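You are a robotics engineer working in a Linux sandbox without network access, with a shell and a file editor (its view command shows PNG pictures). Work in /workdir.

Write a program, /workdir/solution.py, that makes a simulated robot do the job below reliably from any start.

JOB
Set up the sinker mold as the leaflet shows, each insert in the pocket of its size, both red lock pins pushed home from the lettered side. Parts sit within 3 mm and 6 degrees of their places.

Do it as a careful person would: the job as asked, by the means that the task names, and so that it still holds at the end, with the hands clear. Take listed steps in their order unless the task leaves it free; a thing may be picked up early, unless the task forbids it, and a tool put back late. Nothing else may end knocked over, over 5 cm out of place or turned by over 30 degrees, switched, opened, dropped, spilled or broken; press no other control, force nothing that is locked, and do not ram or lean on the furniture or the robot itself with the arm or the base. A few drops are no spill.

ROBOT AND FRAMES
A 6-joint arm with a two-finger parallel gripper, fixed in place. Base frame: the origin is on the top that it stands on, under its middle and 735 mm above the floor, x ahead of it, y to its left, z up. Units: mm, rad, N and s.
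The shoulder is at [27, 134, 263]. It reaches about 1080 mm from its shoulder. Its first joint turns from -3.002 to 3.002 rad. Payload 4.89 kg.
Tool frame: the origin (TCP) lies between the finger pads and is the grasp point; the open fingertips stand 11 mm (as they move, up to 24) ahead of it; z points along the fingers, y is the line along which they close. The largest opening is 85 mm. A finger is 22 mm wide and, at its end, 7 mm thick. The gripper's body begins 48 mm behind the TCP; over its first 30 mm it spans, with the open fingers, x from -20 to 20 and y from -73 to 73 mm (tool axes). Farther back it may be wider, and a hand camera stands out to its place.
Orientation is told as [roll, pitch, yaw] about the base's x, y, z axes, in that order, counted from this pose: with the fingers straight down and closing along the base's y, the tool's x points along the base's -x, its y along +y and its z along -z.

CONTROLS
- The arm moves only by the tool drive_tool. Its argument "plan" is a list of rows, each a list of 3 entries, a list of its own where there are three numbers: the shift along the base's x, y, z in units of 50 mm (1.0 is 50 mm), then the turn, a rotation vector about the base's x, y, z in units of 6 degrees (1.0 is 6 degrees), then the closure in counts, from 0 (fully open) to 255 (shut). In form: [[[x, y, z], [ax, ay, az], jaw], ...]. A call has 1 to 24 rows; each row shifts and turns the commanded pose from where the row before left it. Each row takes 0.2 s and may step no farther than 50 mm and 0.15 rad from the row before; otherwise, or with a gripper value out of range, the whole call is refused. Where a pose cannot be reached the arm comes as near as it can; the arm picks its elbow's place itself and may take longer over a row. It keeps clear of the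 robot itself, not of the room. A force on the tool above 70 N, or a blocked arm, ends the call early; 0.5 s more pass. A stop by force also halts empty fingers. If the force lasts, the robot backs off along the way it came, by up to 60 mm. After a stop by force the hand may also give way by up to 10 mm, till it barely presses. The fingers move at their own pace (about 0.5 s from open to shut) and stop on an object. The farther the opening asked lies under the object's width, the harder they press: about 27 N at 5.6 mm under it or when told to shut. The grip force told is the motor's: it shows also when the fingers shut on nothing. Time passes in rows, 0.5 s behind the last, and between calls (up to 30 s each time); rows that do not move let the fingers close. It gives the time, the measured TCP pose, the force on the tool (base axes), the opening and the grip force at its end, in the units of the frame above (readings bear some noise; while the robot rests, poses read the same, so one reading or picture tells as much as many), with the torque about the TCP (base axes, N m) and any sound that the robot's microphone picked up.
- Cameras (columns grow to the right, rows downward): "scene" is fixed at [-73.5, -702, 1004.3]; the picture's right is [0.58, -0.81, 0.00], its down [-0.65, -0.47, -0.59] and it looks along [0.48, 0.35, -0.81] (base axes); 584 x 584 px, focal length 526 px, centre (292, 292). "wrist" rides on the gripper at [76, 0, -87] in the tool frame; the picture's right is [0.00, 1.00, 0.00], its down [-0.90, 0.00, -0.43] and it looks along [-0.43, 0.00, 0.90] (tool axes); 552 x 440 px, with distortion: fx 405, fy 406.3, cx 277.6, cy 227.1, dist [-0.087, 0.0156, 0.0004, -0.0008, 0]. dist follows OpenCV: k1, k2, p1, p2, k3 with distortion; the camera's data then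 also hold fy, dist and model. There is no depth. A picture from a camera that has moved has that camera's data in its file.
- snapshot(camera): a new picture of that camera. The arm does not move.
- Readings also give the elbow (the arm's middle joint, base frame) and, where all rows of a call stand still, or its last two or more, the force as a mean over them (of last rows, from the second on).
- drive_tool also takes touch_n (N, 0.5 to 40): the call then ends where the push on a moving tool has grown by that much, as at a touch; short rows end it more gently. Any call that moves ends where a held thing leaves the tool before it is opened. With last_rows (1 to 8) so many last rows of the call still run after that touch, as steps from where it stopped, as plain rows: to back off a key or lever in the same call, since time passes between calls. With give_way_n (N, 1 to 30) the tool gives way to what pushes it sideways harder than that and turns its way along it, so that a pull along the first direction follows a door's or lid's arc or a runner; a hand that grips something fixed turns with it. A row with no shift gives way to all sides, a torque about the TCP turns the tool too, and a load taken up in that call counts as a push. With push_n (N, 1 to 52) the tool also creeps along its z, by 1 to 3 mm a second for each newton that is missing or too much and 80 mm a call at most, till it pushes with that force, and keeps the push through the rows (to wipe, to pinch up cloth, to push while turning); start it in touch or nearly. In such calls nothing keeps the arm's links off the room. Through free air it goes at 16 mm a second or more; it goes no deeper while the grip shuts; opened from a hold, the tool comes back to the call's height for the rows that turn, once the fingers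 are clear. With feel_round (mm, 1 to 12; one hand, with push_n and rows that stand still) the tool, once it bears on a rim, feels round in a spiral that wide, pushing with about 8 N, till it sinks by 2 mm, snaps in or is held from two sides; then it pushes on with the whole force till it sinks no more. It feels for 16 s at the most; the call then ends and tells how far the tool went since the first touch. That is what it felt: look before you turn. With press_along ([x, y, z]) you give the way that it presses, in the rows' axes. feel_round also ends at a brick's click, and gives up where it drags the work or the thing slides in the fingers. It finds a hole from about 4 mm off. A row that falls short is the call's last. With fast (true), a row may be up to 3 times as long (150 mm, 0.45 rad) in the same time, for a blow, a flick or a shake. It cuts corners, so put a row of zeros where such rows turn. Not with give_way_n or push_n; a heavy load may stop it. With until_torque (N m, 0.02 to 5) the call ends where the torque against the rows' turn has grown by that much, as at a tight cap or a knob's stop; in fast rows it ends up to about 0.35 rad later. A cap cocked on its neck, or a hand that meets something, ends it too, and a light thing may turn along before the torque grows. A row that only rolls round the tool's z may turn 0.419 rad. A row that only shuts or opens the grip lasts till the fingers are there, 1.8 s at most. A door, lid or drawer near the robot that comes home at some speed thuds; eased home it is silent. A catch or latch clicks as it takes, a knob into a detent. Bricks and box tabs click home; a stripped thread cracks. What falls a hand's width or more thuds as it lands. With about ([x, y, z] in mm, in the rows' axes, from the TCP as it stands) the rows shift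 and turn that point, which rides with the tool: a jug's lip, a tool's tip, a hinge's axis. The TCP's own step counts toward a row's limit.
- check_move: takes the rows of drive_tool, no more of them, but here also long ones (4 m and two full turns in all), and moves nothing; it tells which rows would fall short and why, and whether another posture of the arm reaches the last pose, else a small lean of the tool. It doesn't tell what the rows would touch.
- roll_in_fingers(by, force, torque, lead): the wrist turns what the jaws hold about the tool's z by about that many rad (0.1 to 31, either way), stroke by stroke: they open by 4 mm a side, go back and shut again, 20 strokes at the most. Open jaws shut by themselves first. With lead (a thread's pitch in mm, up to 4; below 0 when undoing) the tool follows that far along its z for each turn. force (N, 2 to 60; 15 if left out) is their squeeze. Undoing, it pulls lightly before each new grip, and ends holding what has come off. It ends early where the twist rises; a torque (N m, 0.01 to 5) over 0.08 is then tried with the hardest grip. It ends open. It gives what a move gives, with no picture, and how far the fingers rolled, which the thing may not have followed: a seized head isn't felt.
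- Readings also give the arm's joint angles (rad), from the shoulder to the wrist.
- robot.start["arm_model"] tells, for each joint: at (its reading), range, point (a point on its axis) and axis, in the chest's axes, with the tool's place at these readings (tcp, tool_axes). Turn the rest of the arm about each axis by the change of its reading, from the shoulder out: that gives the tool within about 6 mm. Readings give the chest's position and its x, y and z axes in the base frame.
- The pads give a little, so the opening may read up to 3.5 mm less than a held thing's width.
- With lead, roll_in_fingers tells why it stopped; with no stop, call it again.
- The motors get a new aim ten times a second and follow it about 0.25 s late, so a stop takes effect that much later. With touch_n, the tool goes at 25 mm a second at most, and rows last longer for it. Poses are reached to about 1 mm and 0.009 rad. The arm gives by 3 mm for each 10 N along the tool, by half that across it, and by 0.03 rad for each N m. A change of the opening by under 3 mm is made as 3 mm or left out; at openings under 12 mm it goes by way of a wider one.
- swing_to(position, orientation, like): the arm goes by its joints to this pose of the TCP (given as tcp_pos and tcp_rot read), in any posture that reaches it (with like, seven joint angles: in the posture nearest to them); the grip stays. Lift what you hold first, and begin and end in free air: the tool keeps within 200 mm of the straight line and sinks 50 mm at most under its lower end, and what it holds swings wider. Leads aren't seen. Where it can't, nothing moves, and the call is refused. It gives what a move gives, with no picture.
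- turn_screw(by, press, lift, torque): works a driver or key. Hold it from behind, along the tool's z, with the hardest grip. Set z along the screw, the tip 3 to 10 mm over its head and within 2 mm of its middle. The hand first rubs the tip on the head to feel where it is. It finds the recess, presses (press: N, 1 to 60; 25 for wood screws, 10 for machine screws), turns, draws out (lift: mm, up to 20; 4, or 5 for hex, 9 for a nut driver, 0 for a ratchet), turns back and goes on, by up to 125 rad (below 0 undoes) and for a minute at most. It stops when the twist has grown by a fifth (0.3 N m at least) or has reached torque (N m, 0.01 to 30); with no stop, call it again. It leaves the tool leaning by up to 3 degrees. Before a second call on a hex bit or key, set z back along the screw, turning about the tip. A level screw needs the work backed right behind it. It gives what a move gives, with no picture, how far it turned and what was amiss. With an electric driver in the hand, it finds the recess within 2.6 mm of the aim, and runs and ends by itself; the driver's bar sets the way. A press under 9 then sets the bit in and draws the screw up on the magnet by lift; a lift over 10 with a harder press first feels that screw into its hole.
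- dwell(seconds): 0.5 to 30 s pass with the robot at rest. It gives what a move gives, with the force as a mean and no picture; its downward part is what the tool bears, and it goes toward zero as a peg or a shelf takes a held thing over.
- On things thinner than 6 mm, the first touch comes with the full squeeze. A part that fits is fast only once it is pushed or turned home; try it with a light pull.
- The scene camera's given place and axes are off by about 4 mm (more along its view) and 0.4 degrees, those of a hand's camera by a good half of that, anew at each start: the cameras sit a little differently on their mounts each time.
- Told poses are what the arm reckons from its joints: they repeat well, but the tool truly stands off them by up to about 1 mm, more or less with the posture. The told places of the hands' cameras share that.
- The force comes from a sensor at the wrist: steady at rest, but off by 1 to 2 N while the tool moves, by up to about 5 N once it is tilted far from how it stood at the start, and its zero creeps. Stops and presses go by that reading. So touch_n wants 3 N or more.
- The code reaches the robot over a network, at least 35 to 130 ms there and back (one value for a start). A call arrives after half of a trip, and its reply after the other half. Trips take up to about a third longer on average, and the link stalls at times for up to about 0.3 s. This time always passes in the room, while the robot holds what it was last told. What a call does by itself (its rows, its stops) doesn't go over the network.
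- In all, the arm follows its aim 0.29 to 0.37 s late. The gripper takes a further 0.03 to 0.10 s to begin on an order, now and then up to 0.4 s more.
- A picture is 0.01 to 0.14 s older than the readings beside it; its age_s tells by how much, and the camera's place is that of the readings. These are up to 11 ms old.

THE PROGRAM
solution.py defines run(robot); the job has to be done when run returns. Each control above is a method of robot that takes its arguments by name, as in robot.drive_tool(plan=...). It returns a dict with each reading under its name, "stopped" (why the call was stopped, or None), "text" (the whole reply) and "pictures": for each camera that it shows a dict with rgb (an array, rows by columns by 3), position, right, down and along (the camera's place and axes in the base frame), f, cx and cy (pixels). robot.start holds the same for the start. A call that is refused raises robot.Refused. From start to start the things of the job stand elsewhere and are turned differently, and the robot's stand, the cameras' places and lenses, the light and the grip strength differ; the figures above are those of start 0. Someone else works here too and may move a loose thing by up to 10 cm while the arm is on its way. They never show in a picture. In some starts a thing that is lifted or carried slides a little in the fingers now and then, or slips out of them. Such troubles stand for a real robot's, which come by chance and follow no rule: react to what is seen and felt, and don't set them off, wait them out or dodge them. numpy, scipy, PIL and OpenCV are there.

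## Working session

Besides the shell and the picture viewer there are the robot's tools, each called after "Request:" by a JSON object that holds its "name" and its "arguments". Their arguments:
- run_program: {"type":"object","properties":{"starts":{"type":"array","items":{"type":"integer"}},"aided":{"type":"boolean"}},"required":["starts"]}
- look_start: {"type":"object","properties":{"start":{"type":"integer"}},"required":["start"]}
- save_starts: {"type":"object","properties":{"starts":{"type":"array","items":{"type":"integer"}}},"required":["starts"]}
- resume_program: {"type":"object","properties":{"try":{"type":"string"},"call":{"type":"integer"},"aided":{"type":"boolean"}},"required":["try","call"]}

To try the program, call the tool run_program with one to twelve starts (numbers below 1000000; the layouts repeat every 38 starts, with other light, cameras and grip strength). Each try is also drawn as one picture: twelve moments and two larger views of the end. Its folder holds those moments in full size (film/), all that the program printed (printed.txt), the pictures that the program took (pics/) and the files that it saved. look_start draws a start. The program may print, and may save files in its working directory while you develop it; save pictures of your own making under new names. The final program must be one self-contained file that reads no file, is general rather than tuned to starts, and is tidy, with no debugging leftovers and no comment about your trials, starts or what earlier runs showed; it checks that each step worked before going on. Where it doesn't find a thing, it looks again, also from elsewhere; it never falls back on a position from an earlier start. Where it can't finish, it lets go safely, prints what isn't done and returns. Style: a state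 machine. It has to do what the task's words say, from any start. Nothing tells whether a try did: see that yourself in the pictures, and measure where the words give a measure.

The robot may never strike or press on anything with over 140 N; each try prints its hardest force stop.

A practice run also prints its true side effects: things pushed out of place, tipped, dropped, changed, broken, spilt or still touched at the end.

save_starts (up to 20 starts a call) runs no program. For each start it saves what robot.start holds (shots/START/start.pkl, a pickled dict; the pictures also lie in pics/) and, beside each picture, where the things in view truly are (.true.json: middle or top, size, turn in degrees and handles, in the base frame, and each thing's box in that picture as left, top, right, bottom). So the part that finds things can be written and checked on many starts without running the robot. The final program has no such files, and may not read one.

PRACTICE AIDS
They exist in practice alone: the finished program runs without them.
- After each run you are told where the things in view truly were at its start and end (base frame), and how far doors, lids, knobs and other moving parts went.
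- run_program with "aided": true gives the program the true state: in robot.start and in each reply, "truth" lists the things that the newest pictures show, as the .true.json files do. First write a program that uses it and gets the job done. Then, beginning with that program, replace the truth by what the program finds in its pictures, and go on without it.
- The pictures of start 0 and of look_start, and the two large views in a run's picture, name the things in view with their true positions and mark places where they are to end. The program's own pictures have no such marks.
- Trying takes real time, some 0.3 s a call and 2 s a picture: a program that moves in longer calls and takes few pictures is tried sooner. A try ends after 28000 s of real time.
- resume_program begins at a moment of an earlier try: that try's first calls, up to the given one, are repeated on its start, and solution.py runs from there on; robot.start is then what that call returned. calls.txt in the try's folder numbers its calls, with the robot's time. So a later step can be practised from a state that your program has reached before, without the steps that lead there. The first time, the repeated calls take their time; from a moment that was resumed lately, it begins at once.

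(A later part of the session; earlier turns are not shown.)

```bash
cd /workdir; cat src/70_plan.py
```

```text
# ---------------------------------------------------------------- planning grips, places and routes

OUT_OF_REACH = -1000.0


class Load(Thing):
    """A part in the tool's frame, held across its axis, by its two ends, or jammed askew."""

    askew = False
    by_ends = property(lambda self: abs(self.pose.z[1]) > 0.7)
    width = property(lambda self: self.kind.length if self.by_ends else self.kind.width)

    @classmethod
    def gripped(cls, thing, tool):
        """The part once the pads have centred it and squared it up."""
        axis = tool.R.T @ thing.pose.z
        R = basis(axis * Y, X) if abs(axis[1]) > 0.7 else basis(axis * (1, 0, 1), Y)
        pinched = thing.kind.middle if abs(axis[1]) > 0.7 else thing.pose.local(tool(Z * 14)) * Z
        return cls(thing.kind, Pose(tool.local(thing.pose(pinched)) * (1, 0, 1) - R @ pinched, R))


class Grip:
    """A way to take a part, which measures span between the open fingers. The hand comes in against way."""

    def __init__(self, thing, tool, cost, span=None):
        self.tool, self.cost, self.load = tool, cost, Load.gripped(thing, tool)
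        self.span, self.opening, self.way = span or self.load.width, None, Z

    hover = property(lambda self: self.above(max(42, 92 - self.tool.p[2])))

    def above(self, height):
        return self.tool + self.way * height / self.way[2]

    def is_like(self, other):
        a, b = self.tool, other.tool
        return np.linalg.norm(a.p - b.p) < 12 and angle(a.z, b.z) < 7 and abs(a.y @ b.y) > 0.9


def plate_grips(thing):
    pose, tip = thing.pose, finger_tip(PLATE.width)
    for sign, x, height in itertools.product((1, -1), range(-36, 37, 6), (-5, 2)):
        yield Grip(thing, Pose(pose((x, 0, height + tip)), basis(-pose.z, sign * pose.y)), abs(x) * 0.7 + height)


def end_grips(thing):
    """Grips on the two ends of a part that lies along something, the hand set off and leant away from it."""
    axis, kind = thing.pose.z, thing.kind
    for sign, aside, lean in itertools.product((1, -1), (0, 4, -4, 7, -7), (0, 20, -20, 35, -35, 45, -45)):
        R = turn(axis * math.radians(lean)) @ basis(-basis(axis, Z)[:, 1], sign * axis)
        dip = min(kind.width / 2 - 2, 8) - min(abs(lean), 35) / 5
        tool = Pose(thing.middle + R @ (aside, 0, dip - finger_tip(kind.length)), R)
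        yield Grip(thing, tool, 25 + abs(aside) + abs(lean) / 5)


def turned_grips(thing, board_yaw):
    """Grips across a turned part. pitch is the angle between the fingers and its axis, 0 from the head's end."""
    kind, axis, tip = thing.kind, thing.pose.z, finger_tip(thing.kind.width)
    head, lying = head_of(kind)[0][2], 40 < thing.tilt < 140
    if lying:
        sides, pitches = [Z], {45: 0, 60: 2, 70: 8, 90: 18} if kind is LOCK_PIN else {30: 3, 45: 0, 60: 5, 90: 0, 135: 0}
        yield from end_grips(thing)
    else:
        sides = [heading(board_yaw + a) for a in range(0, 360, 15)]
        pitches = {0: 0, 15: 3, 30: 5, 45: 8, 110: 0, 135: 0}
    for side, pitch, sign in itertools.product(sides, pitches, (1, -1)):
        side, sin, cos = basis(axis, side)[:, 1], math.sin(math.radians(pitch)), math.cos(math.radians(pitch))
        R = basis(-cos * axis - sin * side, sign * np.cross(axis, side))
        lean = angle(R[:, 2], -Z)
        if lean > 63:
            continue
        if pitch == 0:
            yield Grip(thing, Pose(thing.pose(Z * (kind.grip + tip)), R), 0)
            continue
        # The pad's leading corner goes past the axis by dip, level with the place along.
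        corner = R[:, 2] * tip - R[:, 0] * np.sign(R[:, 0] @ side) * 11 * min(abs(90 - pitch) / 40, 1)
        if pitch >= 90:
            along = head + 5 * (kind is LOCK_PIN) if pitch == 90 else kind.length - 2 - 22 * sin
        else:
            along = max(head, (38 if kind in PINS else 5) + 22 * sin) if lying else kind.grip + 22 * sin
        for dip in {min(kind.width / 2 - 2, 11) if lying else 11, 11}:
            tool = Pose(thing.pose(Z * along) - dip * side - corner, R)
            yield Grip(thing, tool, pitches[pitch] + 0.1 * lean + 11 - dip)


def skew_grips(thing):
    """Grips from any side, to fetch a turned part out of a tight corner."""
    kind, tip = thing.kind, finger_tip(thing.kind.width)
    points = thing.pose(np.vstack([kind.points, np.outer(np.linspace(0, kind.length, 15), Z)]))
    for yaw, lean in itertools.product(range(0, 360, 15), (0, 25, -25, 45, -45, 60, -60)):
        tool = tool_pose(thing.pose(head_of(kind)[0]), yaw, lean)
        if kind in PINS and abs(tool.y @ thing.pose.z) > 0.65:
            continue
        x, y, _ = tool.local(points).T
        across = y[np.abs(x) < 25]
        tool += tool.y * (across.max() + across.min()) / 2 + tool.z * (8 - tip)
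        lowest = tool(vec((-11, 0, tip), (11, 0, tip)))[:, 2].min()
        yield Grip(thing, tool + Z * max(points[:, 2].min() + 2 - lowest, 0), np.ptp(across) - kind.width, np.ptp(across))


def resting_poses(kind, board, lying):
    """Poses in which a part may be set down on the board, with the fingers closing along their y."""
    if kind is PLATE:
        return [board @ Pose.level((-10, 85, 22), yaw) for yaw in (0, 180)]
    lie = Pose((0, -head_of(kind)[0][2], kind.width / 2), basis(Y, X))
    ways = [lie, lie @ Pose.level((0, 0, 0), 180)] if lying else [Pose()]
    places = itertools.product(range(-240, 141, 38), range(-110, 111, 37), range(0, 360, 45), ways)
    return [board @ Pose.level((x, y, BOARD_TOP), yaw) @ way for x, y, yaw, way in places]


def cheapest_first(options, extra_cost):
    """Yields (cost, item) options in the order of cost plus extra_cost(item), leaving out those where that is None."""
    heap = [(cost, False, number, item) for number, (cost, item) in enumerate(options)]
    heapq.heapify(heap)
    while heap:
        cost, complete, number, item = heapq.heappop(heap)
        if complete:
            yield item
        elif (extra := extra_cost(item)) is not None:
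            heapq.heappush(heap, (cost + extra, True, number, item))


class Planner:
    """Judges poses of the tool among a set of obstacles."""

    def __init__(self, arm, shapes, leeway=0.0):
        self.arm, self.joints, self.leeway = arm, arm.joints, leeway
        self.shapes, self.solids = shapes, Solids(shapes + [TABLE])

    def room(self, tool, gap, load=None):
        """The least free room round load, hand and wrist at a pose; OUT_OF_REACH if the arm cannot take it."""
        (angles, wrist), hand = self.joints.solve(tool), hand_balls(round(gap, 1))
        probes = (tool @ load.pose)(load.kind.probes) if load else np.zeros((0, 3))
        balls = np.vstack([np.c_[probes, np.zeros(len(probes))], np.c_[tool(hand[:, :3]), hand[:, 3]], wrist])
        return self.solids.clearance(balls) if self.joints.leeway(angles, balls) > self.leeway else OUT_OF_REACH

    def effort(self, tool):
        """A small cost for turning the wrist far and for nearing its singular pose."""
        here, there = self.joints.solve(self.arm.aim)[0], self.joints.solve(tool)[0]
        return abs(there[5] - here[5]) + 3 * (there[4] - math.pi / 2) ** 2

    def descent_cost(self, tool, gap, least=1.0, way=Z):
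        """The cost of coming down to a pose, higher in a tight place; None if it cannot be done."""
        if self.room(tool, gap) < least:
            return None
        room = min(self.room(tool + way * distance, gap) for distance in (7, 18, 35, 60))
        return None if room < least else 2 * max(8 - room, 0) + self.effort(tool)

    def grip_cost(self, grip, least):
        """Also picks the grip's opening and way: a narrow one, or along the fingers, where the usual has no room."""
        if self.room(grip.tool, grip.load.width) < least:
            return None
        for (extra, cost), slant in itertools.product(((16, 0), (8, 6)), (False, True)):
            grip.opening, grip.way = grip.span + extra, -grip.tool.z if slant else Z
            tight = self.descent_cost(grip.tool, grip.opening, least, grip.way)
            if tight is not None:
                return cost + 5 * slant + tight
        return None

    def seating(self, load, block, step):
        """The tool's pose that has the load home, its tip in the camera's view; None if this hold allows none."""
        def cost(tool):
            tight = self.descent_cost(tool, load.width + 8, least=0)
            return tight if tight is None else tight + 5 * (block.local(tool.p)[0] * (tool.x @ block.x) < -30)

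        if load.by_ends or load.askew or load.kind is not PLATE and load.pose.p[0] < -12:
            return None
        spins = range(0, 360, 180 if load.kind in (PLATE, LOCK_PIN) else 30)
        options = [(min(spin % 180, -spin % 180), block @ step.seat @ Pose.level((0, 0, 0), spin) @ load.pose.inverse())
                   for spin in spins]
        return next(cheapest_first([option for option in options if angle(option[1].z, -Z) < 56], cost), None)

    def rests(self, load, board, lying):
        """Poses of the tool that rest the load on a free place of the board, the best first."""
        def cost(tool):
            middle = (tool @ load.pose)(load.kind.middle)
            free = self.solids.distance(np.c_[ring(22, 0)[::4, :2] + middle[:2], np.full(9, 38)]).min()
            if load.kind is not PLATE and free < 18 or self.room(tool + Z * 4, load.width, load) < 2:
                return None
            tight = self.descent_cost(tool, load.width + 16)
            return tight if tight is None else tight + 26 - min(free, 26)

        tools = [pose @ load.pose.inverse() for pose in resting_poses(load.kind, board, lying)]
        options = [(np.linalg.norm(tool.p - board((-60, -60, 0))) / 40 + 20 * drop, tool + Z * drop)
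                   for tool in tools if angle(tool.z, -Z) < 65 for drop in ((0, 6) if lying else (0,))]
        return cheapest_first(options, cost)

    def hop(self, start, goal, gap, load):
        """The stops of a move up, across and down, no higher than need be; None if there is no such way."""
        def at(height):
            return [Pose(np.r_[stop.p[:2], height], stop.R) for stop in (start, goal)]

        low = max(start.p[2], goal.p[2])
        if np.linalg.norm((goal.p - start.p)[:2]) < 12 and np.linalg.norm(rotvec_of(goal.R @ start.R.T)) < 0.2:
            return at(low) + [goal]
        for height in np.arange(low, 640, 12):
            above_start, above_goal = at(height)
            if all(self.room(pose, gap, load) > 11 for pose in self.joints.between(above_goal, above_start, 14)):
                upright = self.joints.between(start, above_start, 25) + self.joints.between(goal, above_goal, 25)
                reached = all(self.room(pose, gap) > OUT_OF_REACH for pose in upright)
                return [above_start, above_goal, goal] if reached else None
        return None

    def route(self, goal, gap, load, hub):
        """Hops to the goal, by way of the hub if it cannot be done at once; None if there is no way."""
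        airspace = Planner(self.arm, self.shapes + [(TABLE[0] + Z * 44, *TABLE[1:])], leeway=-6)
        start = self.arm.aim
        for between in ([], [hub], [Pose(hub.p, start.R), hub], [hub, Pose(hub.p, goal.R)],
                        [Pose(hub.p, start.R), hub, Pose(hub.p, goal.R)]):
            stops = [start] + between + [goal]
            hops = list(itertools.takewhile(bool, (airspace.hop(a, b, gap, load) for a, b in zip(stops, stops[1:]))))
            if len(hops) > len(between):
                return hops
        return None

    def viewpoints(self, point, height, yaws, gap, load=None, back=0.0):
        """Poses from which the camera sees a point, the TCP height above it and back short of it; the best first."""
        def cost(tool):
            hidden = self.solids.hide(np.r_[point[:2], 50 + point[2] / 2][None], tool((76, 0, -87)))[0]
            return 30 * hidden if self.room(tool, gap, load) > 14 else None

        options = []
        for (rank, yaw), lean, more in itertools.product(enumerate(yaws), (0, 18, -18, 36), (0, 45, 110)):
            tool = tool_pose(point, yaw, lean)
            options.append((2 * rank + 0.25 * abs(lean) + 0.08 * more, tool + tool.x * back - tool.z * (height + more)))
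        return cheapest_first(options, cost)
```

```bash
cd /workdir; cat src/80_job.py
```

```text
# ---------------------------------------------------------------- the job

SHOULDER_SWEEP = 224
# How often a state may be entered for one step; 24 times where not listed.
PATIENCE = {"find_board": 9, "measure_leaflet": 8, "survey": 4, "find_mold": 8, "back_off": 8, "check_seat": 8,
            "make_room": 7, "park": 2}
# Where the part may be aimed, in its seat's axes: first at the middle, and after a miss round about it.
AIM_OFFSETS = vec((0, 0, 0), (1.2, 0, 0), (-1.2, 0, 0), (0, 1.2, 0), (0, -1.2, 0), (2.4, 0, 0), (-2.4, 0, 0))


class GiveUp(Exception):
    """The job cannot be finished."""


class Job(Bench):
    """The state machine. Each state is a method that returns the next state."""

    def __init__(self, robot):
        super().__init__(robot)
        self.todo, self.visits, self.final_checks = leaflet_steps(), collections.Counter(), 0
        self.leaflet_home = self.target = self.stations = self.last_seen = self.trouble = None
        self.leaflet_shift, self.close_views, self.missed, self.offsets, self.releases = np.zeros(3), [], [], [], {}

    step = property(lambda self: self.todo[0])

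    def run(self):
        state = self.find_board
        while state:
            self.visits[state.__name__] += 1
            dev("--", state.__name__)  # DEV
            try:
                if self.visits[state.__name__] > PATIENCE.get(state.__name__, 24):
                    raise GiveUp(f"no headway in {state.__name__}")
                state = state()
            except Dropped:
                state = self.after_drop
            except (Blocked, self.robot.Refused):
                dev_trace()  # DEV
                state = self.back_off
            except GiveUp as reason:
                if self.trouble:
                    state = None if state == self.park else self.park
                else:
                    state, self.trouble, self.visits = self.give_up, str(reason), collections.Counter()
        if self.todo:
            print(f"Not done ({self.trouble}): {', '.join(step.name for step in self.todo)}.")
        else:
            print(f"The mold is set up, but: {self.trouble}." if self.trouble else "The mold is set up.")

    # ---- getting to know the bench

    def find_board(self):
        """Finds board and leaflet in the scene picture; failing that, the hand's camera looks round too."""
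        views, attempt = [self.scene_view()], self.visits["find_board"]
        if attempt > 1:
            high = np.r_[self.arm.aim.p[:2], 520]
            self.arm.through([(Pose(high, self.arm.aim.R), 48), (tool_pose(high, 45 * attempt - 225, 20), 48)])
            views = [self.scene_view(), self.look()]
        pose, score = scan(views, BOARD_PATTERN, Pose((450, 0, 0)), (550, 700, 180))
        if score < 2:
            return self.find_board
        self.board = fit(Thing(BOARD, pose), views, (20, 20, 0.1, 0.1, 0.1, 4), reaches=(10, 6, 4, 2))
        pose, _ = scan(views, LEAFLET_PATTERN, self.board.pose + self.board.pose.y * 190, (130, 90, 25))
        self.leaflet = Thing(LEAFLET, pose)
        return self.measure_leaflet

    def measure_leaflet(self):
        """The leaflet has to stand outside the shoulder's sweep during the job, and in its old place after it."""
        attempt, pose = self.visits["measure_leaflet"], self.leaflet.pose
        self.arm.set_opening(85)
        view = self.look(tool_pose(pose((50 + 20 * (attempt % 3), 40, 500)), pose.yaw + 90))
        pose, _ = scan([view], LEAFLET_PATTERN, pose, (110, 90, 15))
        leaflet = fit(Thing(LEAFLET, pose), [view], LEVEL, reaches=(10, 6, 4, 2))
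        dev_seen("leaflet", [leaflet], support(leaflet, [view]))  # DEV
        if support(leaflet, [view])[0] < 0.4:
            return self.measure_leaflet
        self.leaflet, self.leaflet_home = leaflet, self.leaflet_home or leaflet.pose
        if self.trouble or not self.todo:
            self.leaflet_shift = (self.leaflet_home.p - leaflet.pose.p) * (1, 1, 0)
            return self.slide_leaflet if np.linalg.norm(self.leaflet_shift) > 12 else self.park
        shifts = np.outer(np.arange(0, 250), leaflet.pose.x)
        corner = (leaflet.pose @ SHEET)((-210, 0, 297))
        radius = np.linalg.norm((corner + shifts - self.arm.joints.origin)[:, :2], axis=1)
        self.leaflet_shift = shifts[np.argmax(radius > SHOULDER_SWEEP + 12)]
        return self.slide_leaflet if radius[0] < SHOULDER_SWEEP else self.survey

    def slide_leaflet(self):
        """Takes the leaflet by its top edge and moves it, just off the table."""
        sheet, arm = self.leaflet.pose @ SHEET, self.arm
        tools = [Pose(sheet((0, 1.5, 272 + finger_tip(3))), basis(-sheet.z, sign * sheet.y)) for sign in (1, -1)]
        tool = min(tools, key=lambda pose: abs(arm.joints.solve(pose)[0][5]))
        arm.set_opening(44)
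        self.go(tool + sheet.z * 50)
        dev_look(self)  # DEV
        if arm.line(tool, 5, touch_n=4):
            if arm.close_on(LEAFLET.width, LEAFLET.width):
                arm.through([(tool + Z * 5, 3), (tool + Z * 5 + self.leaflet_shift, 15)])
                dev("leaflet load", arm.force, arm.gap)  # DEV
                arm.line(tool + self.leaflet_shift, 2)
                self.leaflet = Thing(LEAFLET, self.leaflet.pose + self.leaflet_shift)
            arm.open(44)
        arm.through([(arm.aim + sheet.z * 60, 15)])
        return self.measure_leaflet

    def survey(self):
        """Looks over the whole board, calibrates the hand's camera on the block and lists the loose parts."""
        board, yaw = self.board.pose, self.board.pose.yaw
        aside = -15 - 25 * (self.visits["survey"] % 3 - 1)
        views = [self.look_at(board((x, aside, 0)), 245, yaw) for x in (220, 40, -140, -310)]
        views = [view for view in views if view]
        self.block = find_flat(BLOCK, views, board @ BLOCK_ON_BOARD, (130, 130, 40))
        dev_seen("block", [self.block])  # DEV
        block = self.block.pose
        close = [self.look(tool_pose(block((x, 0, 123)), block.yaw + a)) for x, a in ((-25, 0), (0, -90), (25, 180))]
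        self.block = fit(self.block, close, (5, 5, 0.3, 0.1, 0.1, 3), calibrate=True, reaches=(14, 10, 8, 5, 3, 2, 2, 2))
        dev_seen("block", [self.block], support(self.block, close), self.camera_error)  # DEV
        if support(self.block, close)[0] < 0.6:
            self.camera_error[:] = 0
            return self.survey
        boards = [fit(Thing(BOARD, pose), views, (20, 20, 0.1, 0.1, 0.1, 3), self.block.shapes, reaches=reaches)
                  for pose, reaches in ((board, (24, 16, 8, 4, 2)), (self.block.pose @ BLOCK_ON_BOARD.inverse(), (4, 2)))]
        self.board = max(boards, key=lambda thing: support(thing, views)[0])
        dev_seen("board", [self.board], support(self.board, views))  # DEV
        for kinds in [[PLATE], *ALIKE.values()]:
            self.take_stock(views, kinds)
        return self.next_step

    # ---- fetching a part

    def next_step(self):
        self.visits.clear()
        self.stations, self.last_seen = None, self.block.pose.p
        return self.choose_part if self.todo else self.check_mold

    def choose_part(self):
        seat = self.block.pose(self.step.seat.p)
        parts = [thing for thing in self.loose if thing.kind is self.step.kind]
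        if not parts:
            return self.search_part
        best = max(parts, key=lambda part: min(part.score, 0.65) - np.linalg.norm(part.middle - seat) / 5000)
        self.last_seen = best.middle
        return self.aim_at(best)

    def search_part(self):
        """Looks for the step's part, first where it was last and then farther and farther off."""
        kinds, board = ALIKE.get(self.step.kind.colour, [PLATE]), self.board.pose
        if self.stations is None:
            grid = board(vec(*itertools.product(range(-450, 451, 180), (-230, -30, 150), [0])))
            points = [self.last_seen * (1, 1, 0)] + sorted(grid, key=lambda point: np.linalg.norm(point - self.last_seen))
            self.stations = iter([(point, board.yaw + yaw, least) for yaw, least in ((90, 0.55), (0, 0.35)) for point in points])
        for point, yaw, least in self.stations:
            view = self.look_at(point, 200, yaw, back=20)
            if view:
                self.take_stock([view], kinds, least)
            if any(thing.kind is self.step.kind for thing in self.loose):
                return self.choose_part
        raise GiveUp(f"the {self.step.kind.name} is not to be found")

    def aim_at(self, part):
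        self.target, self.close_views = part, []
        dev("target", part.kind.name)  # DEV
        stowed = any(np.linalg.norm(part.middle - held.middle) < 4 for held in self.holders([part.kind]))
        return self.approach if part.tilt < 5 or stowed else self.inspect

    def inspect(self):
        """Looks at a part that lies or leans from its head's end and from the side."""
        before = self.target
        facing = math.degrees(math.atan2(-before.pose.z[1], -before.pose.z[0]))
        views = [self.look_at(before.middle, 105, facing + a, back) for a, back in ((90, 0), (0, 40))]
        self.close_views = [view for view in views[::-1] if view]
        if self.close_views:
            self.target = self.recognise(before, self.close_views)
        return self.approach if self.target and self.target.kind is before.kind else self.choose_part

    def useful_grips(self, part, or_any):
        """Grips that seat the part, then those that stand it up for a better grip, then (or_any) all that can move it."""
        planner, kind, board = self.planner(part), part.kind, self.board.pose

        def usable(grips, least=1.0):
            options = [(grip.cost + 25 * sum(map(grip.is_like, self.missed)), grip) for grip in grips]
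            yield from cheapest_first(options, lambda grip: planner.grip_cost(grip, least))

        seat, stand, move = itertools.tee(usable(plate_grips(part) if kind is PLATE else turned_grips(part, board.yaw)), 3)
        if kind is self.step.kind:
            yield from (grip for grip in seat if planner.seating(grip.load, self.block.pose, self.step))
        if kind not in PINS:
            yield from (grip for grip in stand if any(planner.rests(grip.load, board, lying=False)))
        if kind is not PLATE and or_any:
            brushing = usable(itertools.chain(turned_grips(part, board.yaw), skew_grips(part)), least=-2.0)
            grips = itertools.chain(move, usable(skew_grips(part)), brushing)
            yield from (grip for grip in grips if any(planner.rests(grip.load, board, lying=True)))

    def plan_grip(self):
        """The best grip on the target that the arm can get to."""
        for grip in itertools.islice(self.useful_grips(self.target, or_any=True), 24):
            self.arm.set_opening(grip.opening + 10)
            if self.way_to(grip.hover):
                return grip
        return None

    def approach(self):
        """Hovers over the grip and looks again, until the part is where it was thought to be."""
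        grip, before = self.plan_grip(), self.target
        if not grip:
            return self.make_room
        dev("grip", grip.tool.p, grip.tool.z, grip.tool.x, grip.opening, grip.load.pose.p)  # DEV
        self.target = self.recognise(before, [self.look(grip.hover)] + self.close_views)
        if not self.target or self.target.kind is not before.kind or angle(self.target.pose.z, before.pose.z) > 12:
            return self.choose_part
        return self.approach if np.linalg.norm(self.target.middle - before.middle) > 8 else self.take

    def make_room(self):
        """No grip has room: moves the part's nearest neighbour away, or else looks for the part afresh."""
        near = Solids(self.target.shapes)
        gaps = {thing: near.distance(thing.pose(thing.kind.probes)).min() for thing in self.loose
                if thing is not self.target and thing.kind is not PLATE}
        if min(gaps.values(), default=99) < 40 and self.visits["make_room"] % 3:
            return self.aim_at(min(gaps, key=gaps.get))
        self.loose.remove(self.target)
        self.mistaken.append(self.target)
        return self.choose_part

    def take(self):
        grip, arm, part = self.plan_grip(), self.arm, self.target
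        if not grip:
            return self.make_room
        arm.set_opening(grip.opening)
        self.go(grip.above(max(arm.aim.p[2] - grip.tool.p[2], 30)))
        if arm.reach_in(grip.tool) and arm.close_on(part.kind.width, grip.span):
            self.loose.remove(part)
            self.load, self.stations, self.offsets = Load.gripped(part, arm.tool), None, list(AIM_OFFSETS)
            self.load.pose += Y * self.pads_middle
            self.load.askew = not -2.6 < arm.gap - self.load.width < 1.5
            dev("held", arm.gap, self.load.pose.p - grip.load.pose.p, arm.force, grip.way)  # DEV
            if grip.way is not Z:
                arm.through([(grip.hover, 15)])
            return self.align if part.kind is self.step.kind else self.set_down
        dev("missed", arm.gap, arm.tool.p - grip.tool.p)  # DEV
        self.missed.append(grip)
        arm.open(grip.opening)
        arm.through([(grip.hover, 15)])
        view = self.look_at(part.middle, 170, self.board.pose.yaw + 90)
        for kinds in ALIKE.values() if view else ():
            self.take_stock([view], kinds)
        return self.choose_part

    def resting_place(self):
        """Where to set the load down: upright if it can be, else lying so that the next grip gets it further."""
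        load, planner = self.load, self.planner()
        upright = planner.rests(load, self.board.pose, lying=False) if load.kind not in PINS and not load.askew else ()
        lying = list(itertools.islice(planner.rests(load, self.board.pose, lying=True), 30))
        helpful = (tool for tool in lying if self.todo and load.kind is self.step.kind
                   and any(self.useful_grips(Thing(load.kind, tool @ load.pose), or_any=False)))
        tools = itertools.chain(itertools.islice(upright, 8), helpful, lying)
        return next((tool for tool in tools if self.way_to(tool + Z * 16)), None)

    def set_down(self):
        """Rests the part on the board, to take it again in a better way."""
        kind, arm, tool = self.load.kind, self.arm, self.resting_place()
        if not tool:
            raise GiveUp(f"there is no room to set the {kind.name} down")
        self.go(tool + Z * 16)
        dev_look(self)  # DEV
        arm.follow([tool + Z * height for height in np.r_[13, 10, 7, np.arange(5, -5, -1.2)]], touch_n=3.5)
        dev("set down", arm.tool.p - tool.p)  # DEV
        self.loose.append(Thing(kind, tool @ self.load.pose))
        self.let_go(16)
        return self.give_up if self.trouble else self.choose_part

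    # ---- seating it

    def align(self):
        """Holds the part just off its seat, and measures it and the mold in one picture."""
        home = self.planner().seating(self.load, self.block.pose, self.step)
        if not home or not self.offsets:
            return self.set_down
        view = self.look(home + self.block.pose.R @ self.step.stand_off)
        if not self.measure_load(view):
            return self.set_down
        return self.enter if self.track_mold(self.step.base, [view]) else self.find_mold

    def find_mold(self):
        """Looks from higher up for a mold that is not where it was."""
        top, attempt = self.mold_top(), self.visits["find_mold"]
        around = self.block.pose @ top.pose
        view = self.look_at(around.p, 230, around.yaw + 50 + 40 * attempt, back=30)
        seen = view and find_flat(top.kind, [view], around, (130, 130, 40), shapes_of(self.loose) + self.load_shapes(view))
        dev_seen("mold", [seen])  # DEV
        if not seen or seen.score < 0.45:
            return self.find_mold
        self.block = Thing(BLOCK, seen.pose @ top.pose.inverse())
        return self.align if self.load else self.check_seat if self.todo else self.check_mold

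    def enter(self):
        """Eases the part in; where it meets the rim, draws it back to aim anew."""
        step, arm, block = self.step, self.arm, self.block.pose
        home, seat = self.planner().seating(self.load, block, step), block @ step.seat
        if not home:
            return self.set_down
        start = home + seat(self.offsets[0] + Z * (step.depth + 3.5)) - seat.p
        arm.through([(start + Z * max(arm.aim.p[2] - start.p[2], 6), 20)])
        if not arm.line(start, 2.5, touch_n=3.5):
            dev("early touch", arm.tool.p - start.p, arm.force)  # DEV
            arm.through([(arm.aim + Z * 1.3, 5)])
            if arm.aim.p[2] > start.p[2] + 4:
                self.rise(20)
                return self.set_down
        short, felt = arm.push_in(-seat.z, step.depth + 3.5)
        dev("entered", step.name, short, seat.local(arm.tool(self.load.pose.p)))  # DEV
        if short < 3:
            return self.release
        hint = self.offsets.pop(0) + seat.R.T @ unit(felt) * min(2 * np.linalg.norm(felt), 1.5)
        self.offsets.sort(key=lambda offset: np.linalg.norm(offset) + 0.5 * np.linalg.norm(offset - hint))
        arm.through([(arm.aim + seat.z * (step.depth + 9 - short), 6)])
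        return self.align

    def release(self):
        self.releases[self.step] = self.block.pose.inverse() @ self.arm.tool, self.load
        self.let_go(8)
        return self.check_seat

    def check_seat(self):
        """Looks, if need be from a second side, whether the part sits where it should."""
        step = self.step
        self.last_seen = self.block.pose(step.seat.p)
        out = self.standing_out(step, [self.look()])
        if out is None or out > 2.5:
            views = [self.look_at(self.last_seen, 130, self.block.pose.yaw + a, back=50) for a in (90, 20)]
            views = [view for view in views if view]
            if not (views and self.track_mold(step.base, views)):
                return self.find_mold
            out = self.standing_out(step, views)
        if out is None:
            return self.search_part
        if out > 2.5:
            return self.press_home(out)
        self.done.append(self.todo.pop(0))
        return self.next_step

    def press_home(self, out):
        """Takes hold of a part that stands out of its seat, and pushes it on."""
        step, arm, way = self.step, self.arm, -(self.block.pose @ self.step.seat).z
        if step not in self.releases:
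            return self.search_part
        tool, load = self.releases[step]
        tool = self.block.pose @ tool - way * out
        arm.set_opening(load.width + 10)
        self.go(tool + Z * 45)
        if arm.reach_in(tool) and arm.close_on(load.width, load.width):
            arm.push_in(way, max(out, 4))
        arm.open(load.width + 8)
        self.rise(45)
        return self.check_seat

    def check_mold(self):
        """A last look at all the parts that show; one that has left its place is taken up again."""
        block, self.final_checks = self.block.pose, self.final_checks + 1
        if self.final_checks > 4:
            raise GiveUp("the last look at the mold leaves doubt")
        views = [self.look_at(block((x, 0, 50)), 130, block.yaw + 90, back=40) for x in (50, -50)]
        views = [view for view in views if view]
        if not (views and self.track_mold(self.mold_top(), views)):
            return self.find_mold
        for step in self.done:
            out = 0 if step.kind in INSERTS else self.standing_out(step, views)
            if out is None or out > 2.5:
                self.done.remove(step)
                self.todo.append(step)
                return self.check_seat
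        return self.measure_leaflet

    # ---- troubles and the end

    def after_drop(self):
        dev("DROPPED")  # DEV
        self.last_seen, self.load, self.stations = self.arm.tool(self.load.pose.p), None, None
        self.rise(30)
        if self.trouble:
            return self.give_up
        return self.check_seat if self.visits["enter"] else self.search_part

    def back_off(self):
        """Draws back after a move that failed, and takes the work up again."""
        self.arm.retreat()
        if self.trouble:
            return self.give_up
        if self.load:
            return self.align if self.load.kind is self.step.kind else self.set_down
        if not self.todo or not self.loose and not self.done:
            return self.measure_leaflet if self.leaflet else self.find_board
        return self.check_seat if self.step in self.releases else self.choose_part

    def give_up(self):
        if self.load:
            return self.set_down
        return self.measure_leaflet if self.leaflet_home else self.park

    def park(self):
        """Ends with an open, empty hand; what it still holds is first lowered till it touches."""
        if self.load:
            self.arm.line(self.arm.aim - Z * self.arm.aim.p[2], 5, touch_n=4)
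            self.let_go(16)
        self.arm.open(85)
        return None


def run(robot):
    Job(robot).run()
```

```bash
cd /workdir; cat src/20_solids.py src/25_hand.py src/30_kinds.py
```

```text
def box(x, y, z):
    """A box from its three (low, high) ranges, as (pose, half sizes, round)."""
    low, high = np.sort(vec(x, y, z), axis=1).T
    return Pose((low + high) / 2), (high - low) / 2, False


def rod(radius, z, x=0.0, y=0.0):
    """A cylinder along z over the range z, as (pose, half sizes, round)."""
    return Pose((x, y, sum(z) / 2)), vec(radius, radius, abs(z[1] - z[0]) / 2), True


def placed(pose, shapes):
    return [(pose @ frame, half, is_round) for frame, half, is_round in shapes]


class Solids:
    """Boxes and cylinders that block the hand and the view."""

    def __init__(self, shapes):
        self.p = np.array([frame.p for frame, _, _ in shapes])
        self.R = np.array([frame.R for frame, _, _ in shapes])
        self.half = np.array([half for _, half, _ in shapes])[:, None]
        self.round = np.array([is_round for _, _, is_round in shapes])

    def local(self, points):
        return (points - self.p[:, None]) @ self.R

    def distance(self, points):
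        """Signed distance from each point to the nearest solid."""
        q = self.local(points)
        over = np.abs(q) - self.half
        over[self.round, :, 0] = np.hypot(q[self.round, :, 0], q[self.round, :, 1]) - self.half[self.round, :, 0]
        over[self.round, :, 1] = -1e3
        return (np.linalg.norm(np.maximum(over, 0), axis=2) + np.minimum(over.max(axis=2), 0)).min(axis=0)

    def clearance(self, balls):
        """The least distance from balls (rows of x, y, z, radius) to the solids."""
        return (self.distance(balls[:, :3]) - balls[:, 3]).min()

    def height(self, point):
        """The height of the highest surface at the point's place on the table."""
        line = vec(*point[:2], 0) + np.outer(np.arange(0.5, 100), Z)
        return line[self.distance(line) < 0, 2].max(initial=-0.5) + 0.5

    def hide(self, points, eye):
        """Which of the points cannot be seen from the eye."""
        q = self.local(points)
        way = self.local(eye[None]) - q + 1e-9
        half = np.maximum(self.half - 1.0, 0.5)
        a, b = (-half - q) / way, (half - q) / way
        enter, leave = np.minimum(a, b), np.maximum(a, b)
        flat, flat_way = q[self.round, :, :2], way[self.round, :, :2]
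        speed = (flat_way ** 2).sum(axis=2)
        middle = -(flat * flat_way).sum(axis=2) / speed
        chord = middle ** 2 - ((flat ** 2).sum(axis=2) - half[self.round, :, 0] ** 2) / speed
        chord = np.where(chord > 0, np.sqrt(np.abs(chord)), -1)
        enter[self.round, :, 0], leave[self.round, :, 0] = middle - chord, middle + chord
        return (np.maximum(enter.max(axis=2), 0) < np.minimum(leave.min(axis=2), 1)).any(axis=0)


# ---------------------------------------------------------------- the hand's shape

def finger_tip(gap):
    """How far the fingertips stand ahead of the TCP at this opening."""
    return math.sqrt(56.8 ** 2 - (gap / 2 - 5.44) ** 2) - 32.6


def finger_shapes(gap):
    """The fingers and their links as boxes in the tool's frame."""
    tip, inner = finger_tip(gap), gap / 2
    shapes = []
    for side in (-1, 1):
        shapes.append(box((-13, 13), (side * (inner - 2), side * (inner + 10)), (tip - 38, tip + 2)))
        shapes.append(box((-9, 9), (side * inner, side * (inner + 18)), (tip - 50, tip - 8)))
        shapes.append(box((-15, 15), (side * (inner + 4), side * (inner + 27)), (tip - 60, tip - 30)))
        shapes.append(box((-20, 20), (side * (inner + 10), side * (50 + 0.6 * inner)), (-70, tip - 42)))
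    return shapes


@functools.lru_cache
def hand_balls(gap):
    """The hand with its camera as balls in the tool's frame: rows of x, y, z, radius."""
    tip, inner = finger_tip(gap), gap / 2
    half = [(x, inner + 3.5, tip - 3.5 - 7 * i, 3.5) for x in (-7.5, 0, 7.5) for i in range(5)]
    half += [(x, inner + y, tip - 0.5, 0.5) for x in (-10.5, 10.5) for y in (0.5, 6.5)]
    half += [(0, inner + 10, tip - 20, 8), (0, inner + 12, tip - 31, 11), (0, inner + 14, tip - 44, 14),
             (0, 28 + 0.6 * inner, (tip - 107) / 2, 18), (0, 44 + 0.22 * inner, -65, 20), (0, 20, -68, 20)]
    body = [(0, 0, -105, 42), (0, 0, -140, 42), (0, 0, -175, 44), (0, 0, -205, 46), (78, 0, -97, 26), (50, 0, -115, 26)]
    return np.vstack([half, vec(*half) * (1, -1, 1, 1), body])


# ---------------------------------------------------------------- the things of the job

def ring(radius, z, x=0.0):
    t = np.linspace(0, 2 * math.pi, 36, endpoint=False)
    return np.c_[x + radius * np.cos(t), radius * np.sin(t), np.full(36, z)]


def patch(x, y, z, count=(7, 3)):
    return vec(*itertools.product(np.linspace(*x, count[0]), np.linspace(*y, count[1]), [z]))


def corners(shape):
    frame, half, _ = shape
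    return frame(half * vec(*itertools.product((-1, 1), repeat=3)))


class Kind:
    """A thing's shape in its own frame: solids, convex point clouds for its outline, loops seen from +z.

    A part is gripped across width; from above, the fingertips come down to the height grip.
    sink is how deep it stands in a hole of the kit.
    """

    def __init__(self, name, colour, shapes, clouds, loops=(), width=0.0, grip=0.0, sink=0.0):
        self.name, self.colour, self.shapes, self.clouds, self.loops = name, colour, shapes, clouds, loops
        self.width, self.grip, self.sink = width, grip, sink
        self.points = np.vstack(clouds)
        self.probes = self.points[::6]
        self.length = self.points[:, 2].max()
        self.middle = Z * self.length / 2


def turned(name, colour, pieces, bores, **more):
    """A turned part, tip at its origin, from pieces (radius, start, end, start's chamfer, end's chamfer)."""
    shapes = [rod(r, (a, b)) for r, a, b, _, _ in pieces]
    clouds = [np.vstack([ring(r - ca, a), ring(r, a + ca), ring(r, b - cb), ring(r - cb, b)])
              for r, a, b, ca, cb in pieces]
    return Kind(name, colour, shapes, clouds, [ring(*bore) for bore in bores], 2 * pieces[-1][0], **more)


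def flat(name, colour, half_x, half_y, top, holes, **more):
    """A slab with holes (x, radius) along its middle."""
    slab = box((-half_x, half_x), (-half_y, half_y), (0, top))
    loops = [corners(slab)[[1, 3, 7, 5]]] + [ring(r, top, x) for x, r in holes]
    kind = Kind(name, colour, [slab], [corners(slab)], loops, 2 * half_y, **more)
    kind.probes = patch((-half_x, half_x), (-half_y, half_y), 0, (19, 4))
    return kind


POCKETS, POSTS, BOARD_TOP = (-60, -20, 20, 60), (-94, 94), 12.0
INSERTS = [turned(f"{size} oz insert", "brass", [(r, 0, 36, 1.2, 0.8)], [(r - 4, 36)], grip=20.5, sink=18)
           for size, r in (("1/4", 10), ("1/2", 12), ("1", 14), ("2", 16))]
LOCK_PIN = turned("lock pin", "red", [(3, 0, 40, 1.2, 0), (8, 40, 58, 1, 1.5)], [], grip=42)
CORE_PIN = turned("core pin", "copper", [(2.5, 0, 36, 1.2, 0), (6.9, 36, 58, 0.7, 2)], [], grip=39, sink=26)
CUP = turned("pouring cup", "copper", [(6, 0, 10, 1, 0), (11.1, 10, 30, 1.2, 0)], [(9.5, 30)], grip=13, sink=10)
PINS = [LOCK_PIN, CORE_PIN]
ALIKE = {"brass": INSERTS, "red": [LOCK_PIN], "copper": [CORE_PIN, CUP]}
PLATE = flat("sprue plate", "steel", 108, 22, 12, [(x, 3) for x in POCKETS] + [(x, 8.5) for x in POSTS] + [(0, 6.5)])

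BLOCK = flat("mold block", "slate", 108, 30, 30, [(x, kind.width / 2 + 0.5) for x, kind in zip(POCKETS, INSERTS)])
BLOCK.shapes += [rod(8, (30, 76), x) for x in POSTS]
BLOCK.clouds += [np.vstack([ring(8, 30, x), ring(8, 74, x), ring(6, 76, x)]) for x in POSTS]
BLOCK.loops += [ring(6, 76, x) for x in POSTS]

# The board carries two pin racks, two cradles, two bars and a cup holder.
BOARD = flat("board", "green", 280, 140, BOARD_TOP, [])
BOARD.shapes += [box((158, 257), (y - 12, y + 12), (12, 42)) for y in (-75, -15)]
BOARD.shapes += [box((x - 9, x + 9), (67, 102), (12, 27)) for x in (-200, 200)]
BOARD.shapes += [box((x - 3, x + 3), (48, 67), (12, 19)) for x in (-200, 200)]
BOARD.shapes += [box((x - 5, x + 5), (55, 115), (12, 22)) for x in (-60, 40)]
BOARD.shapes += [box((-270, -240), (65, 95), (12, 32))]
BLOCK_ON_BOARD = Pose((0, -35, BOARD_TOP))
HOLDERS = {LOCK_PIN: [Pose((x, 106, 27), basis(-Y, X)) for x in (-200, 200)],
           CORE_PIN: [Pose((x, y, 16)) for x in (180, 235) for y in (-75, -15)]}

# The leaflet is a sheet that leans back over its foot; its origin is the middle of the lower edge.
SHEET = Pose((0, 0, 7), turn(X * math.radians(-30)))
SHEET_SHAPES = placed(SHEET, [box((-210, 210), (0, 3), (0, 297))])
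LEAFLET = Kind("leaflet", "paper", SHEET_SHAPES + [box((-210, 210), (0, 193), (0, 3)), box((-200, 200), (85, 180), (0, 150))],
               [corners(SHEET_SHAPES[0])], width=3)

TABLE = box((-2000, 2000), (-2000, 2000), (-100, 0))

# The robot's own body, with the margin that it keeps; the shoulder is given in the first joint's frame.
STAND = Solids([box((-120, 166), (-221, 141), (60, 115)), rod(110, (0, 70)), rod(98, (104, 348), 60),
                rod(40, (104, 1200), -80, -168)])
SHOULDER = Solids(placed(Pose(R=basis(Y, X)), [rod(94, (0, 244))]))


class Thing:
    score = 1.0

    def __init__(self, kind, pose):
        self.kind, self.pose = kind, pose

    middle = property(lambda self: self.pose(self.kind.middle))
    shapes = property(lambda self: placed(self.pose, self.kind.shapes))
    tilt = property(lambda self: angle(self.pose.z, Z))


def shapes_of(things):
    return [shape for thing in things for shape in thing.shapes]


class Step:
    """One part's seat in the block's frame: it enters along -z, for depth mm, with the fingers closing along y.

    base is the thing that it enters; part and base are looked at with the part off the seat by stand_off.
    """

    def __init__(self, kind, name, seat, depth, base, stand_off):
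        self.kind, self.name, self.seat, self.depth = kind, name, seat, depth
        self.base, self.stand_off = base, seat.z * depth + stand_off


def leaflet_steps():
    block, plate = Thing(BLOCK, Pose()), Thing(PLATE, Pose((0, 0, 48)))
    beside, before = vec(0, -42, 14), vec(0, -9, 8)
    steps = [Step(kind, kind.name, Pose((x, 0, 12)), 18, block, beside) for kind, x in zip(INSERTS, POCKETS)]
    steps.append(Step(PLATE, PLATE.name, plate.pose, 28, block, beside))
    for number, x in enumerate(POSTS, 1):
        steps.append(Step(LOCK_PIN, f"lock pin {number}", Pose((x, 18, 64), basis(-Y, X)), 26, block, before))
    for number, x in enumerate(POCKETS, 1):
        steps.append(Step(CORE_PIN, f"core pin {number}", Pose((x, 0, 24)), 36, plate, beside))
    return steps + [Step(CUP, CUP.name, Pose((0, 0, 50)), 10, plate, beside)]


def assembly(steps):
    """The block with the parts of these steps in it, as one kind of thing."""
    parts = [Thing(BLOCK, Pose())] + [Thing(step.kind, step.seat) for step in steps]
    return Kind("mold", BLOCK.colour, shapes_of(parts), [part.pose(cloud) for part in parts for cloud in part.kind.clouds],
                [part.pose(loop) for part in parts for loop in part.kind.loops])
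```

```bash
cd /workdir; cat src/75_bench.py; cat dev/exp_twist.py; cat dev/t24.py; cat dev/sum.sh dev/log.sh dev/ed.py
```

```text
# ---------------------------------------------------------------- the bench

class Bench:
    """The things on the table as last seen, and the moves and looks among them."""

    def __init__(self, robot):
        self.robot, self.arm = robot, Arm(robot)
        self.camera_error, self.pads_middle = np.zeros(7), 0.0
        self.mount = View(robot.start["pictures"]["wrist"], self.camera_error).told.inverse() @ self.arm.tool
        self.board = self.block = self.leaflet = self.load = None
        self.done, self.loose, self.mistaken = [], [], []

    def seated(self, *left_out):
        return [Thing(step.kind, self.block.pose @ step.seat) for step in self.done if step not in left_out]

    def shapes(self, *left_out):
        """The solids of all things but those left out, which may be named as things, kinds or steps."""
        things = [self.board, self.block, self.leaflet] + self.seated(*left_out) + self.loose
        return shapes_of(thing for thing in things if thing and thing not in left_out and thing.kind not in left_out)

    def load_shapes(self, view):
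        return placed(view.tool @ self.load.pose, self.load.kind.shapes) if self.load else []

    def ground(self):
        """What a loose part may rest on."""
        plates = [thing for thing in self.seated() + self.loose if thing.kind is PLATE]
        return Solids(shapes_of([self.board, self.block] + plates))

    def holders(self, kinds):
        """Parts of these kinds as they would sit in the board's racks and cradles."""
        return [Thing(kind, self.board.pose @ pose) for kind in kinds for pose in HOLDERS.get(kind, ())]

    def mold_top(self):
        """The mold's uppermost slab, in the block's frame."""
        return next((Thing(PLATE, step.seat) for step in self.done if step.kind is PLATE), Thing(BLOCK, Pose()))

    # ---- moving and looking

    def planner(self, *left_out):
        return Planner(self.arm, self.shapes(*left_out))

    def way_to(self, goal):
        hub = tool_pose(self.board.pose((60, -40, 200)), self.board.pose.yaw - 45)
        return self.planner().route(goal, max(self.arm.gap, 85.2 - self.arm.jaw / 3), self.load, hub)

    def go(self, goal):
        hops = self.way_to(goal)
        if not hops:
            raise Blocked
        self.arm.through([leg for hop in hops for leg in zip(hop, (20 if self.load else 30, 48, 30))])

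    def look(self, goal=None):
        if goal:
            self.go(goal)
        picture = self.robot.snapshot(camera="wrist")["pictures"]["wrist"]
        return View(picture, self.camera_error, self.mount, self.arm.gap)

    def look_at(self, point, height, yaw, back=0.0):
        """A view of a point, the camera facing yaw if the arm can manage that; None if it cannot be seen."""
        if not self.load:
            self.arm.set_opening(85)
        yaws = [yaw + a for a in (0, 30, -30, 90, -90, 180)]
        goals = self.planner().viewpoints(point, height, yaws, 85, self.load, back)
        goal = next(filter(self.way_to, itertools.islice(goals, 4)), None)
        return goal and self.look(goal)

    def scene_view(self):
        return View(self.robot.snapshot(camera="scene")["pictures"]["scene"], np.zeros(7))

    def rise(self, height):
        self.arm.through([(self.arm.aim + Z * height, 15)])

    def let_go(self, extra):
        """Opens by extra and lifts the fingers clear."""
        self.arm.open(self.load.width + extra)
        self.load = None
        self.rise(45)

    # ---- measuring

    def doubt(self, seen, views):
        """How much speaks against a sighting: it is far off the board, printed on the leaflet, or misled before."""
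        sheet = placed(self.leaflet.pose, SHEET_SHAPES)
        printed = not any(view.sees(seen.pose(seen.kind.probes), sheet).any() for view in views)
        misled = sum(thing.kind is seen.kind and np.linalg.norm(thing.middle - seen.middle) < 20 for thing in self.mistaken)
        return printed + 0.15 * misled + max(Solids(self.board.shapes).distance(seen.middle[None])[0] - 80, 0) / 700

    def take_stock(self, views, kinds, least=0.45):
        """Replaces the loose parts of these kinds that the views should show by those that they do show."""
        self.loose = [thing for thing in self.loose if thing.kind not in kinds
                      or not any(view.sees(thing.middle[None], self.shapes(thing), border=40)[0] for view in views)]
        if PLATE in kinds:
            centre = np.mean([view.on_level(view.centre, 25) for view in views], axis=0)
            levels = [Pose.level((*centre[:2], z), self.board.pose.yaw) for z in (22, BOARD_TOP)]
            found = [find_flat(PLATE, views, level, (220, 220, 90), self.shapes()) for level in levels]
            found = [max(found, key=lambda seen: seen.evidence)]
        else:
            known = [thing for thing in self.seated() + self.loose if thing.kind is not PLATE]
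            found = search(views, kinds, self.ground(), self.shapes(self.leaflet), known, self.holders(kinds))
        for seen in found:
            seen.score -= self.doubt(seen, views)
        dev_seen("stock", [seen for seen in found if seen.score > 0.3])  # DEV
        self.loose += [seen for seen in found if seen.score > least]

    def recognise(self, thing, views):
        """What the views show at a loose thing's place, put on the list in its stead; None if nothing is there."""
        self.loose.remove(thing)
        others = self.shapes(self.leaflet)
        if thing.kind is PLATE:
            seen = Sighting(fit(thing, views, LEVEL, others, reaches=(16, 10, 5, 3, 2)), views, others)
        else:
            pixel = views[0].project(thing.pose(head_of(thing.kind)[0])[None])[0]
            guesses = resting_guesses(views[0], pixel, ALIKE[thing.kind.colour], self.ground())
            seen = identify([thing], views, others, guesses)
        dev_seen("recognise", [seen], support(seen, views[:1], others))  # DEV
        if seen.score < 0.45 or support(seen, views[:1], others)[0] < 0.4:
            self.mistaken.append(thing)
            return None
        self.loose.append(seen)
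        return seen

    def measure_load(self, view):
        """Measures how the part lies in the fingers, where it may have slid. False if it is not to be seen.

        The sides of a shiny pin mislead, so a pin is measured by its ends and taken to be centred by the pads.
        """
        kind, held, others = self.load.kind, view.tool @ self.load.pose, self.shapes()
        view, slack = (view.ends_only(), (1, 0.01, 1, 0.01, 2, 0.01)) if kind in PINS else (view, (1, 0.4, 1, 0.3, 3, 0.3))
        pads = view.tool(Z * (finger_tip(self.load.width) - 8))
        readings = []
        for slide, pivot in itertools.product((0, 3, 6, 10, 15), (0, 8, -8, 18, -18)):
            R = turn(view.tool.y * math.radians(pivot))
            guess = Thing(kind, Pose(pads + R @ (held.p - pads) - Z * slide, R @ held.R))
            thing = fit(guess, [view], slack, others, axes=view.tool.R)
            doubt = 0.12 * bool(slide or pivot) + 0.004 * (slide + abs(pivot))
            readings.append((support(thing, [view], others)[0] - doubt, thing))
        share, best = max(readings, key=lambda reading: reading[0])
        dev_load(best, share, held, view, readings[0][0])  # DEV
        if share > 0.35:
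            self.load = Load(kind, view.tool.inverse() @ best.pose)
            self.pads_middle = self.load.middle[1] if kind in INSERTS else self.pads_middle
        return share > 0.35

    def track_mold(self, base, views):
        """Measures the mold anew: as a whole, by its top, then by the base. False if it is not where it was."""
        in_hand, before, top = self.load_shapes(views[0]), self.block, self.mold_top()
        self.block = Thing(BLOCK, fit(Thing(assembly(self.done), before.pose), views, (2, 2, 0.2, 0.1, 0.1, 0.5),
                                      shapes_of(self.loose) + in_hand, reaches=(12, 8, 4, 2)).pose)
        for piece in (top, base):
            others = self.shapes(piece.kind) + in_hand
            seen = fit(Thing(piece.kind, self.block.pose @ piece.pose), views, (0.6, 0.6, 0.1, 0.05, 0.05, 0.2), others,
                       reaches=(3, 2, 2))
            self.block = Thing(BLOCK, seen.pose @ piece.pose.inverse())
            share, count = support(seen, views, others)
            dev("mold", piece.kind.name, share, count, before.pose.local(self.block.pose.p), self.block.pose.yaw - before.pose.yaw)  # DEV
            if piece is top and (share < 0.5 or count < 25):
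                self.block = before
                return False
        return True

    def standing_out(self, step, views):
        """How far the step's part stands out of its seat; None if it is not in there at all."""
        seat, others, readings = self.block.pose @ step.seat, self.shapes(step), []
        for out in np.arange(0, step.depth, 4):
            seen = fit(Thing(step.kind, seat + seat.z * out), views, (0.5, 0.5, 3, 2, 2, 1), others, axes=seat.R)
            share, count = support(seen, views, others)
            off = seat.local(seen.middle) - step.kind.middle
            if not out: dev("seated?", step.name, share, count, off, angle(seen.pose.z, seat.z))  # DEV
            if count > 20 and np.linalg.norm(off[:2]) < 2.5 and off[2] > -3:
                readings.append((share - 0.08 * bool(out), off[2]))
        share, out = max(readings, default=(0, 0))
        return out if share > 0.45 else None
import numpy as np
def run(robot):
    z0=robot.start["tcp_pos"]; print(z0, robot.start["ft_force"])
    def go(tag,rows,**k):
        r=robot.drive_tool(plan=[[[a/50 for a in s],[0,0,t/6],255] for s,t in rows],**k)
        print(tag,np.round(np.array(r["tcp_pos"])-z0,1),np.round(r["tcp_rot"],3),r["ft_force"],r["wrist_torque"],round(r["clock"],1),r["stopped"])
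        return r
    O=(0,0,0)
    go("press",[((0,0,-0.5),0)]*3+[(O,0)]*3)
    for i in range(3):
        r=go("twist",[(O,3),(O,-3),(O,-3),(O,3),(O,0),(O,0)])
        go("on",[((0,0,-0.7),0)]*3,touch_n=3.5)
import sys; sys.path.insert(0,'dev')
from mock import *
def setup(s):
    r=Fake(s,np.random.default_rng(0),0); j=MJob(r); r.job=j; W=r.W
    j.board,j.block=W['board'],W['block']; L=W['leaflet'].pose
    while np.hypot(*((L@SHEET)((-210,0,297))[:2]-(60,0)))<236: L=L+L.x
    j.leaflet=Thing(LEAFLET,L); j.loose=list(W['parts']); j.arm.aim=tool_pose(j.board.pose((0,0,200)),j.board.pose.yaw)
    return j
def why(pl,tool,gap):
    j=pl.joints; a,w=j.solve(tool); h=hand_balls(round(gap,1)); balls=np.vstack([np.c_[tool(h[:,:3]),h[:,3]],w])
    tb=np.c_[Pose.level(j.origin,math.degrees(a[0])).local(balls[:,:3]),balls[:,3]]
    return f"room {pl.solids.clearance(balls):.0f} joint {300*np.minimum(a-j.low,j.high-a).min():.0f}({np.minimum(a-j.low,j.high-a).argmin()}) stand {STAND.clearance(balls):.0f} sh {SHOULDER.clearance(tb[:-4]):.0f}"
if __name__=='__main__':
    j=setup(18); j.todo=j.todo[1:]
    for ax in (Y,-Y):
        p=[t for t in j.loose if t.kind is INSERTS[1]][0]; p.pose=Pose.along(vec(183,-139,12)-ax*18,ax); j.target=p
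        g=j.plan_grip(); print(ax,g and (g.tool.z,g.tool.x,g.load.by_ends,g.opening))
    pl=j.planner(p)
    for g in turned_grips(p,0):
        if abs(g.load.middle[0])<1 or not g.load.by_ends: print(g.load.by_ends,g.tool.z,g.tool.x,why(pl,g.tool,g.load.width+8),'|',why(pl,g.tool+Z*60,g.load.width+8))
#!/bin/bash
# usage: sum.sh runprefix : the unusual events of each try
for d in runs/$1_*; do echo "== $d $(tail -1 $d/log.txt) setdowns $(grep -c 'set down' $d/log.txt)"; grep -E "missed|DROP|BLOCK|early|press_home|find_mold|search_part|make_room|SOUND|give_up|STOP" $d/log.txt | grep -v "held thing left" | cut -c1-${W:-110} | head -${N:-12}; awk '/ entered /{for(i=1;i<=NF;i++) if ($i ~ /^\[/) {if ($(i-1)+0>=3) print; break}}' $d/log.txt | cut -c1-110 | head; done
#!/bin/bash
# usage: log.sh run from to
grep -v "^\(tcp_\|ft_\|wrist_t\|finger_\|grasp_\|joint a\|elbow\)" runs/$1/log.txt | cut -c1-${W:-170} | awk -F'#' -v a=${2:-0} -v b=${3:-9999} '$1+0>=a && $1+0<=b' | grep -v " -- \(choose_part\|next_step\|take\|enter\|align\|check_seat\|approach\)"
def sub(f,a,b,n=1):
    f='/workdir/src/'+f if '/' not in f else f
    s=open(f).read(); assert s.count(a)>=1,(f,a); assert n==0 or s.count(a)==n,(f,a,s.count(a)); open(f,'w').write(s.replace(a,b))
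def cut(f,start,end,new):
    """replace from start up to (not including) end"""
    f='/workdir/src/'+f
    s=open(f).read(); i=s.index(start); j=s.index(end,i) if end else len(s); open(f,'w').write(s[:i]+new+s[j:])
```

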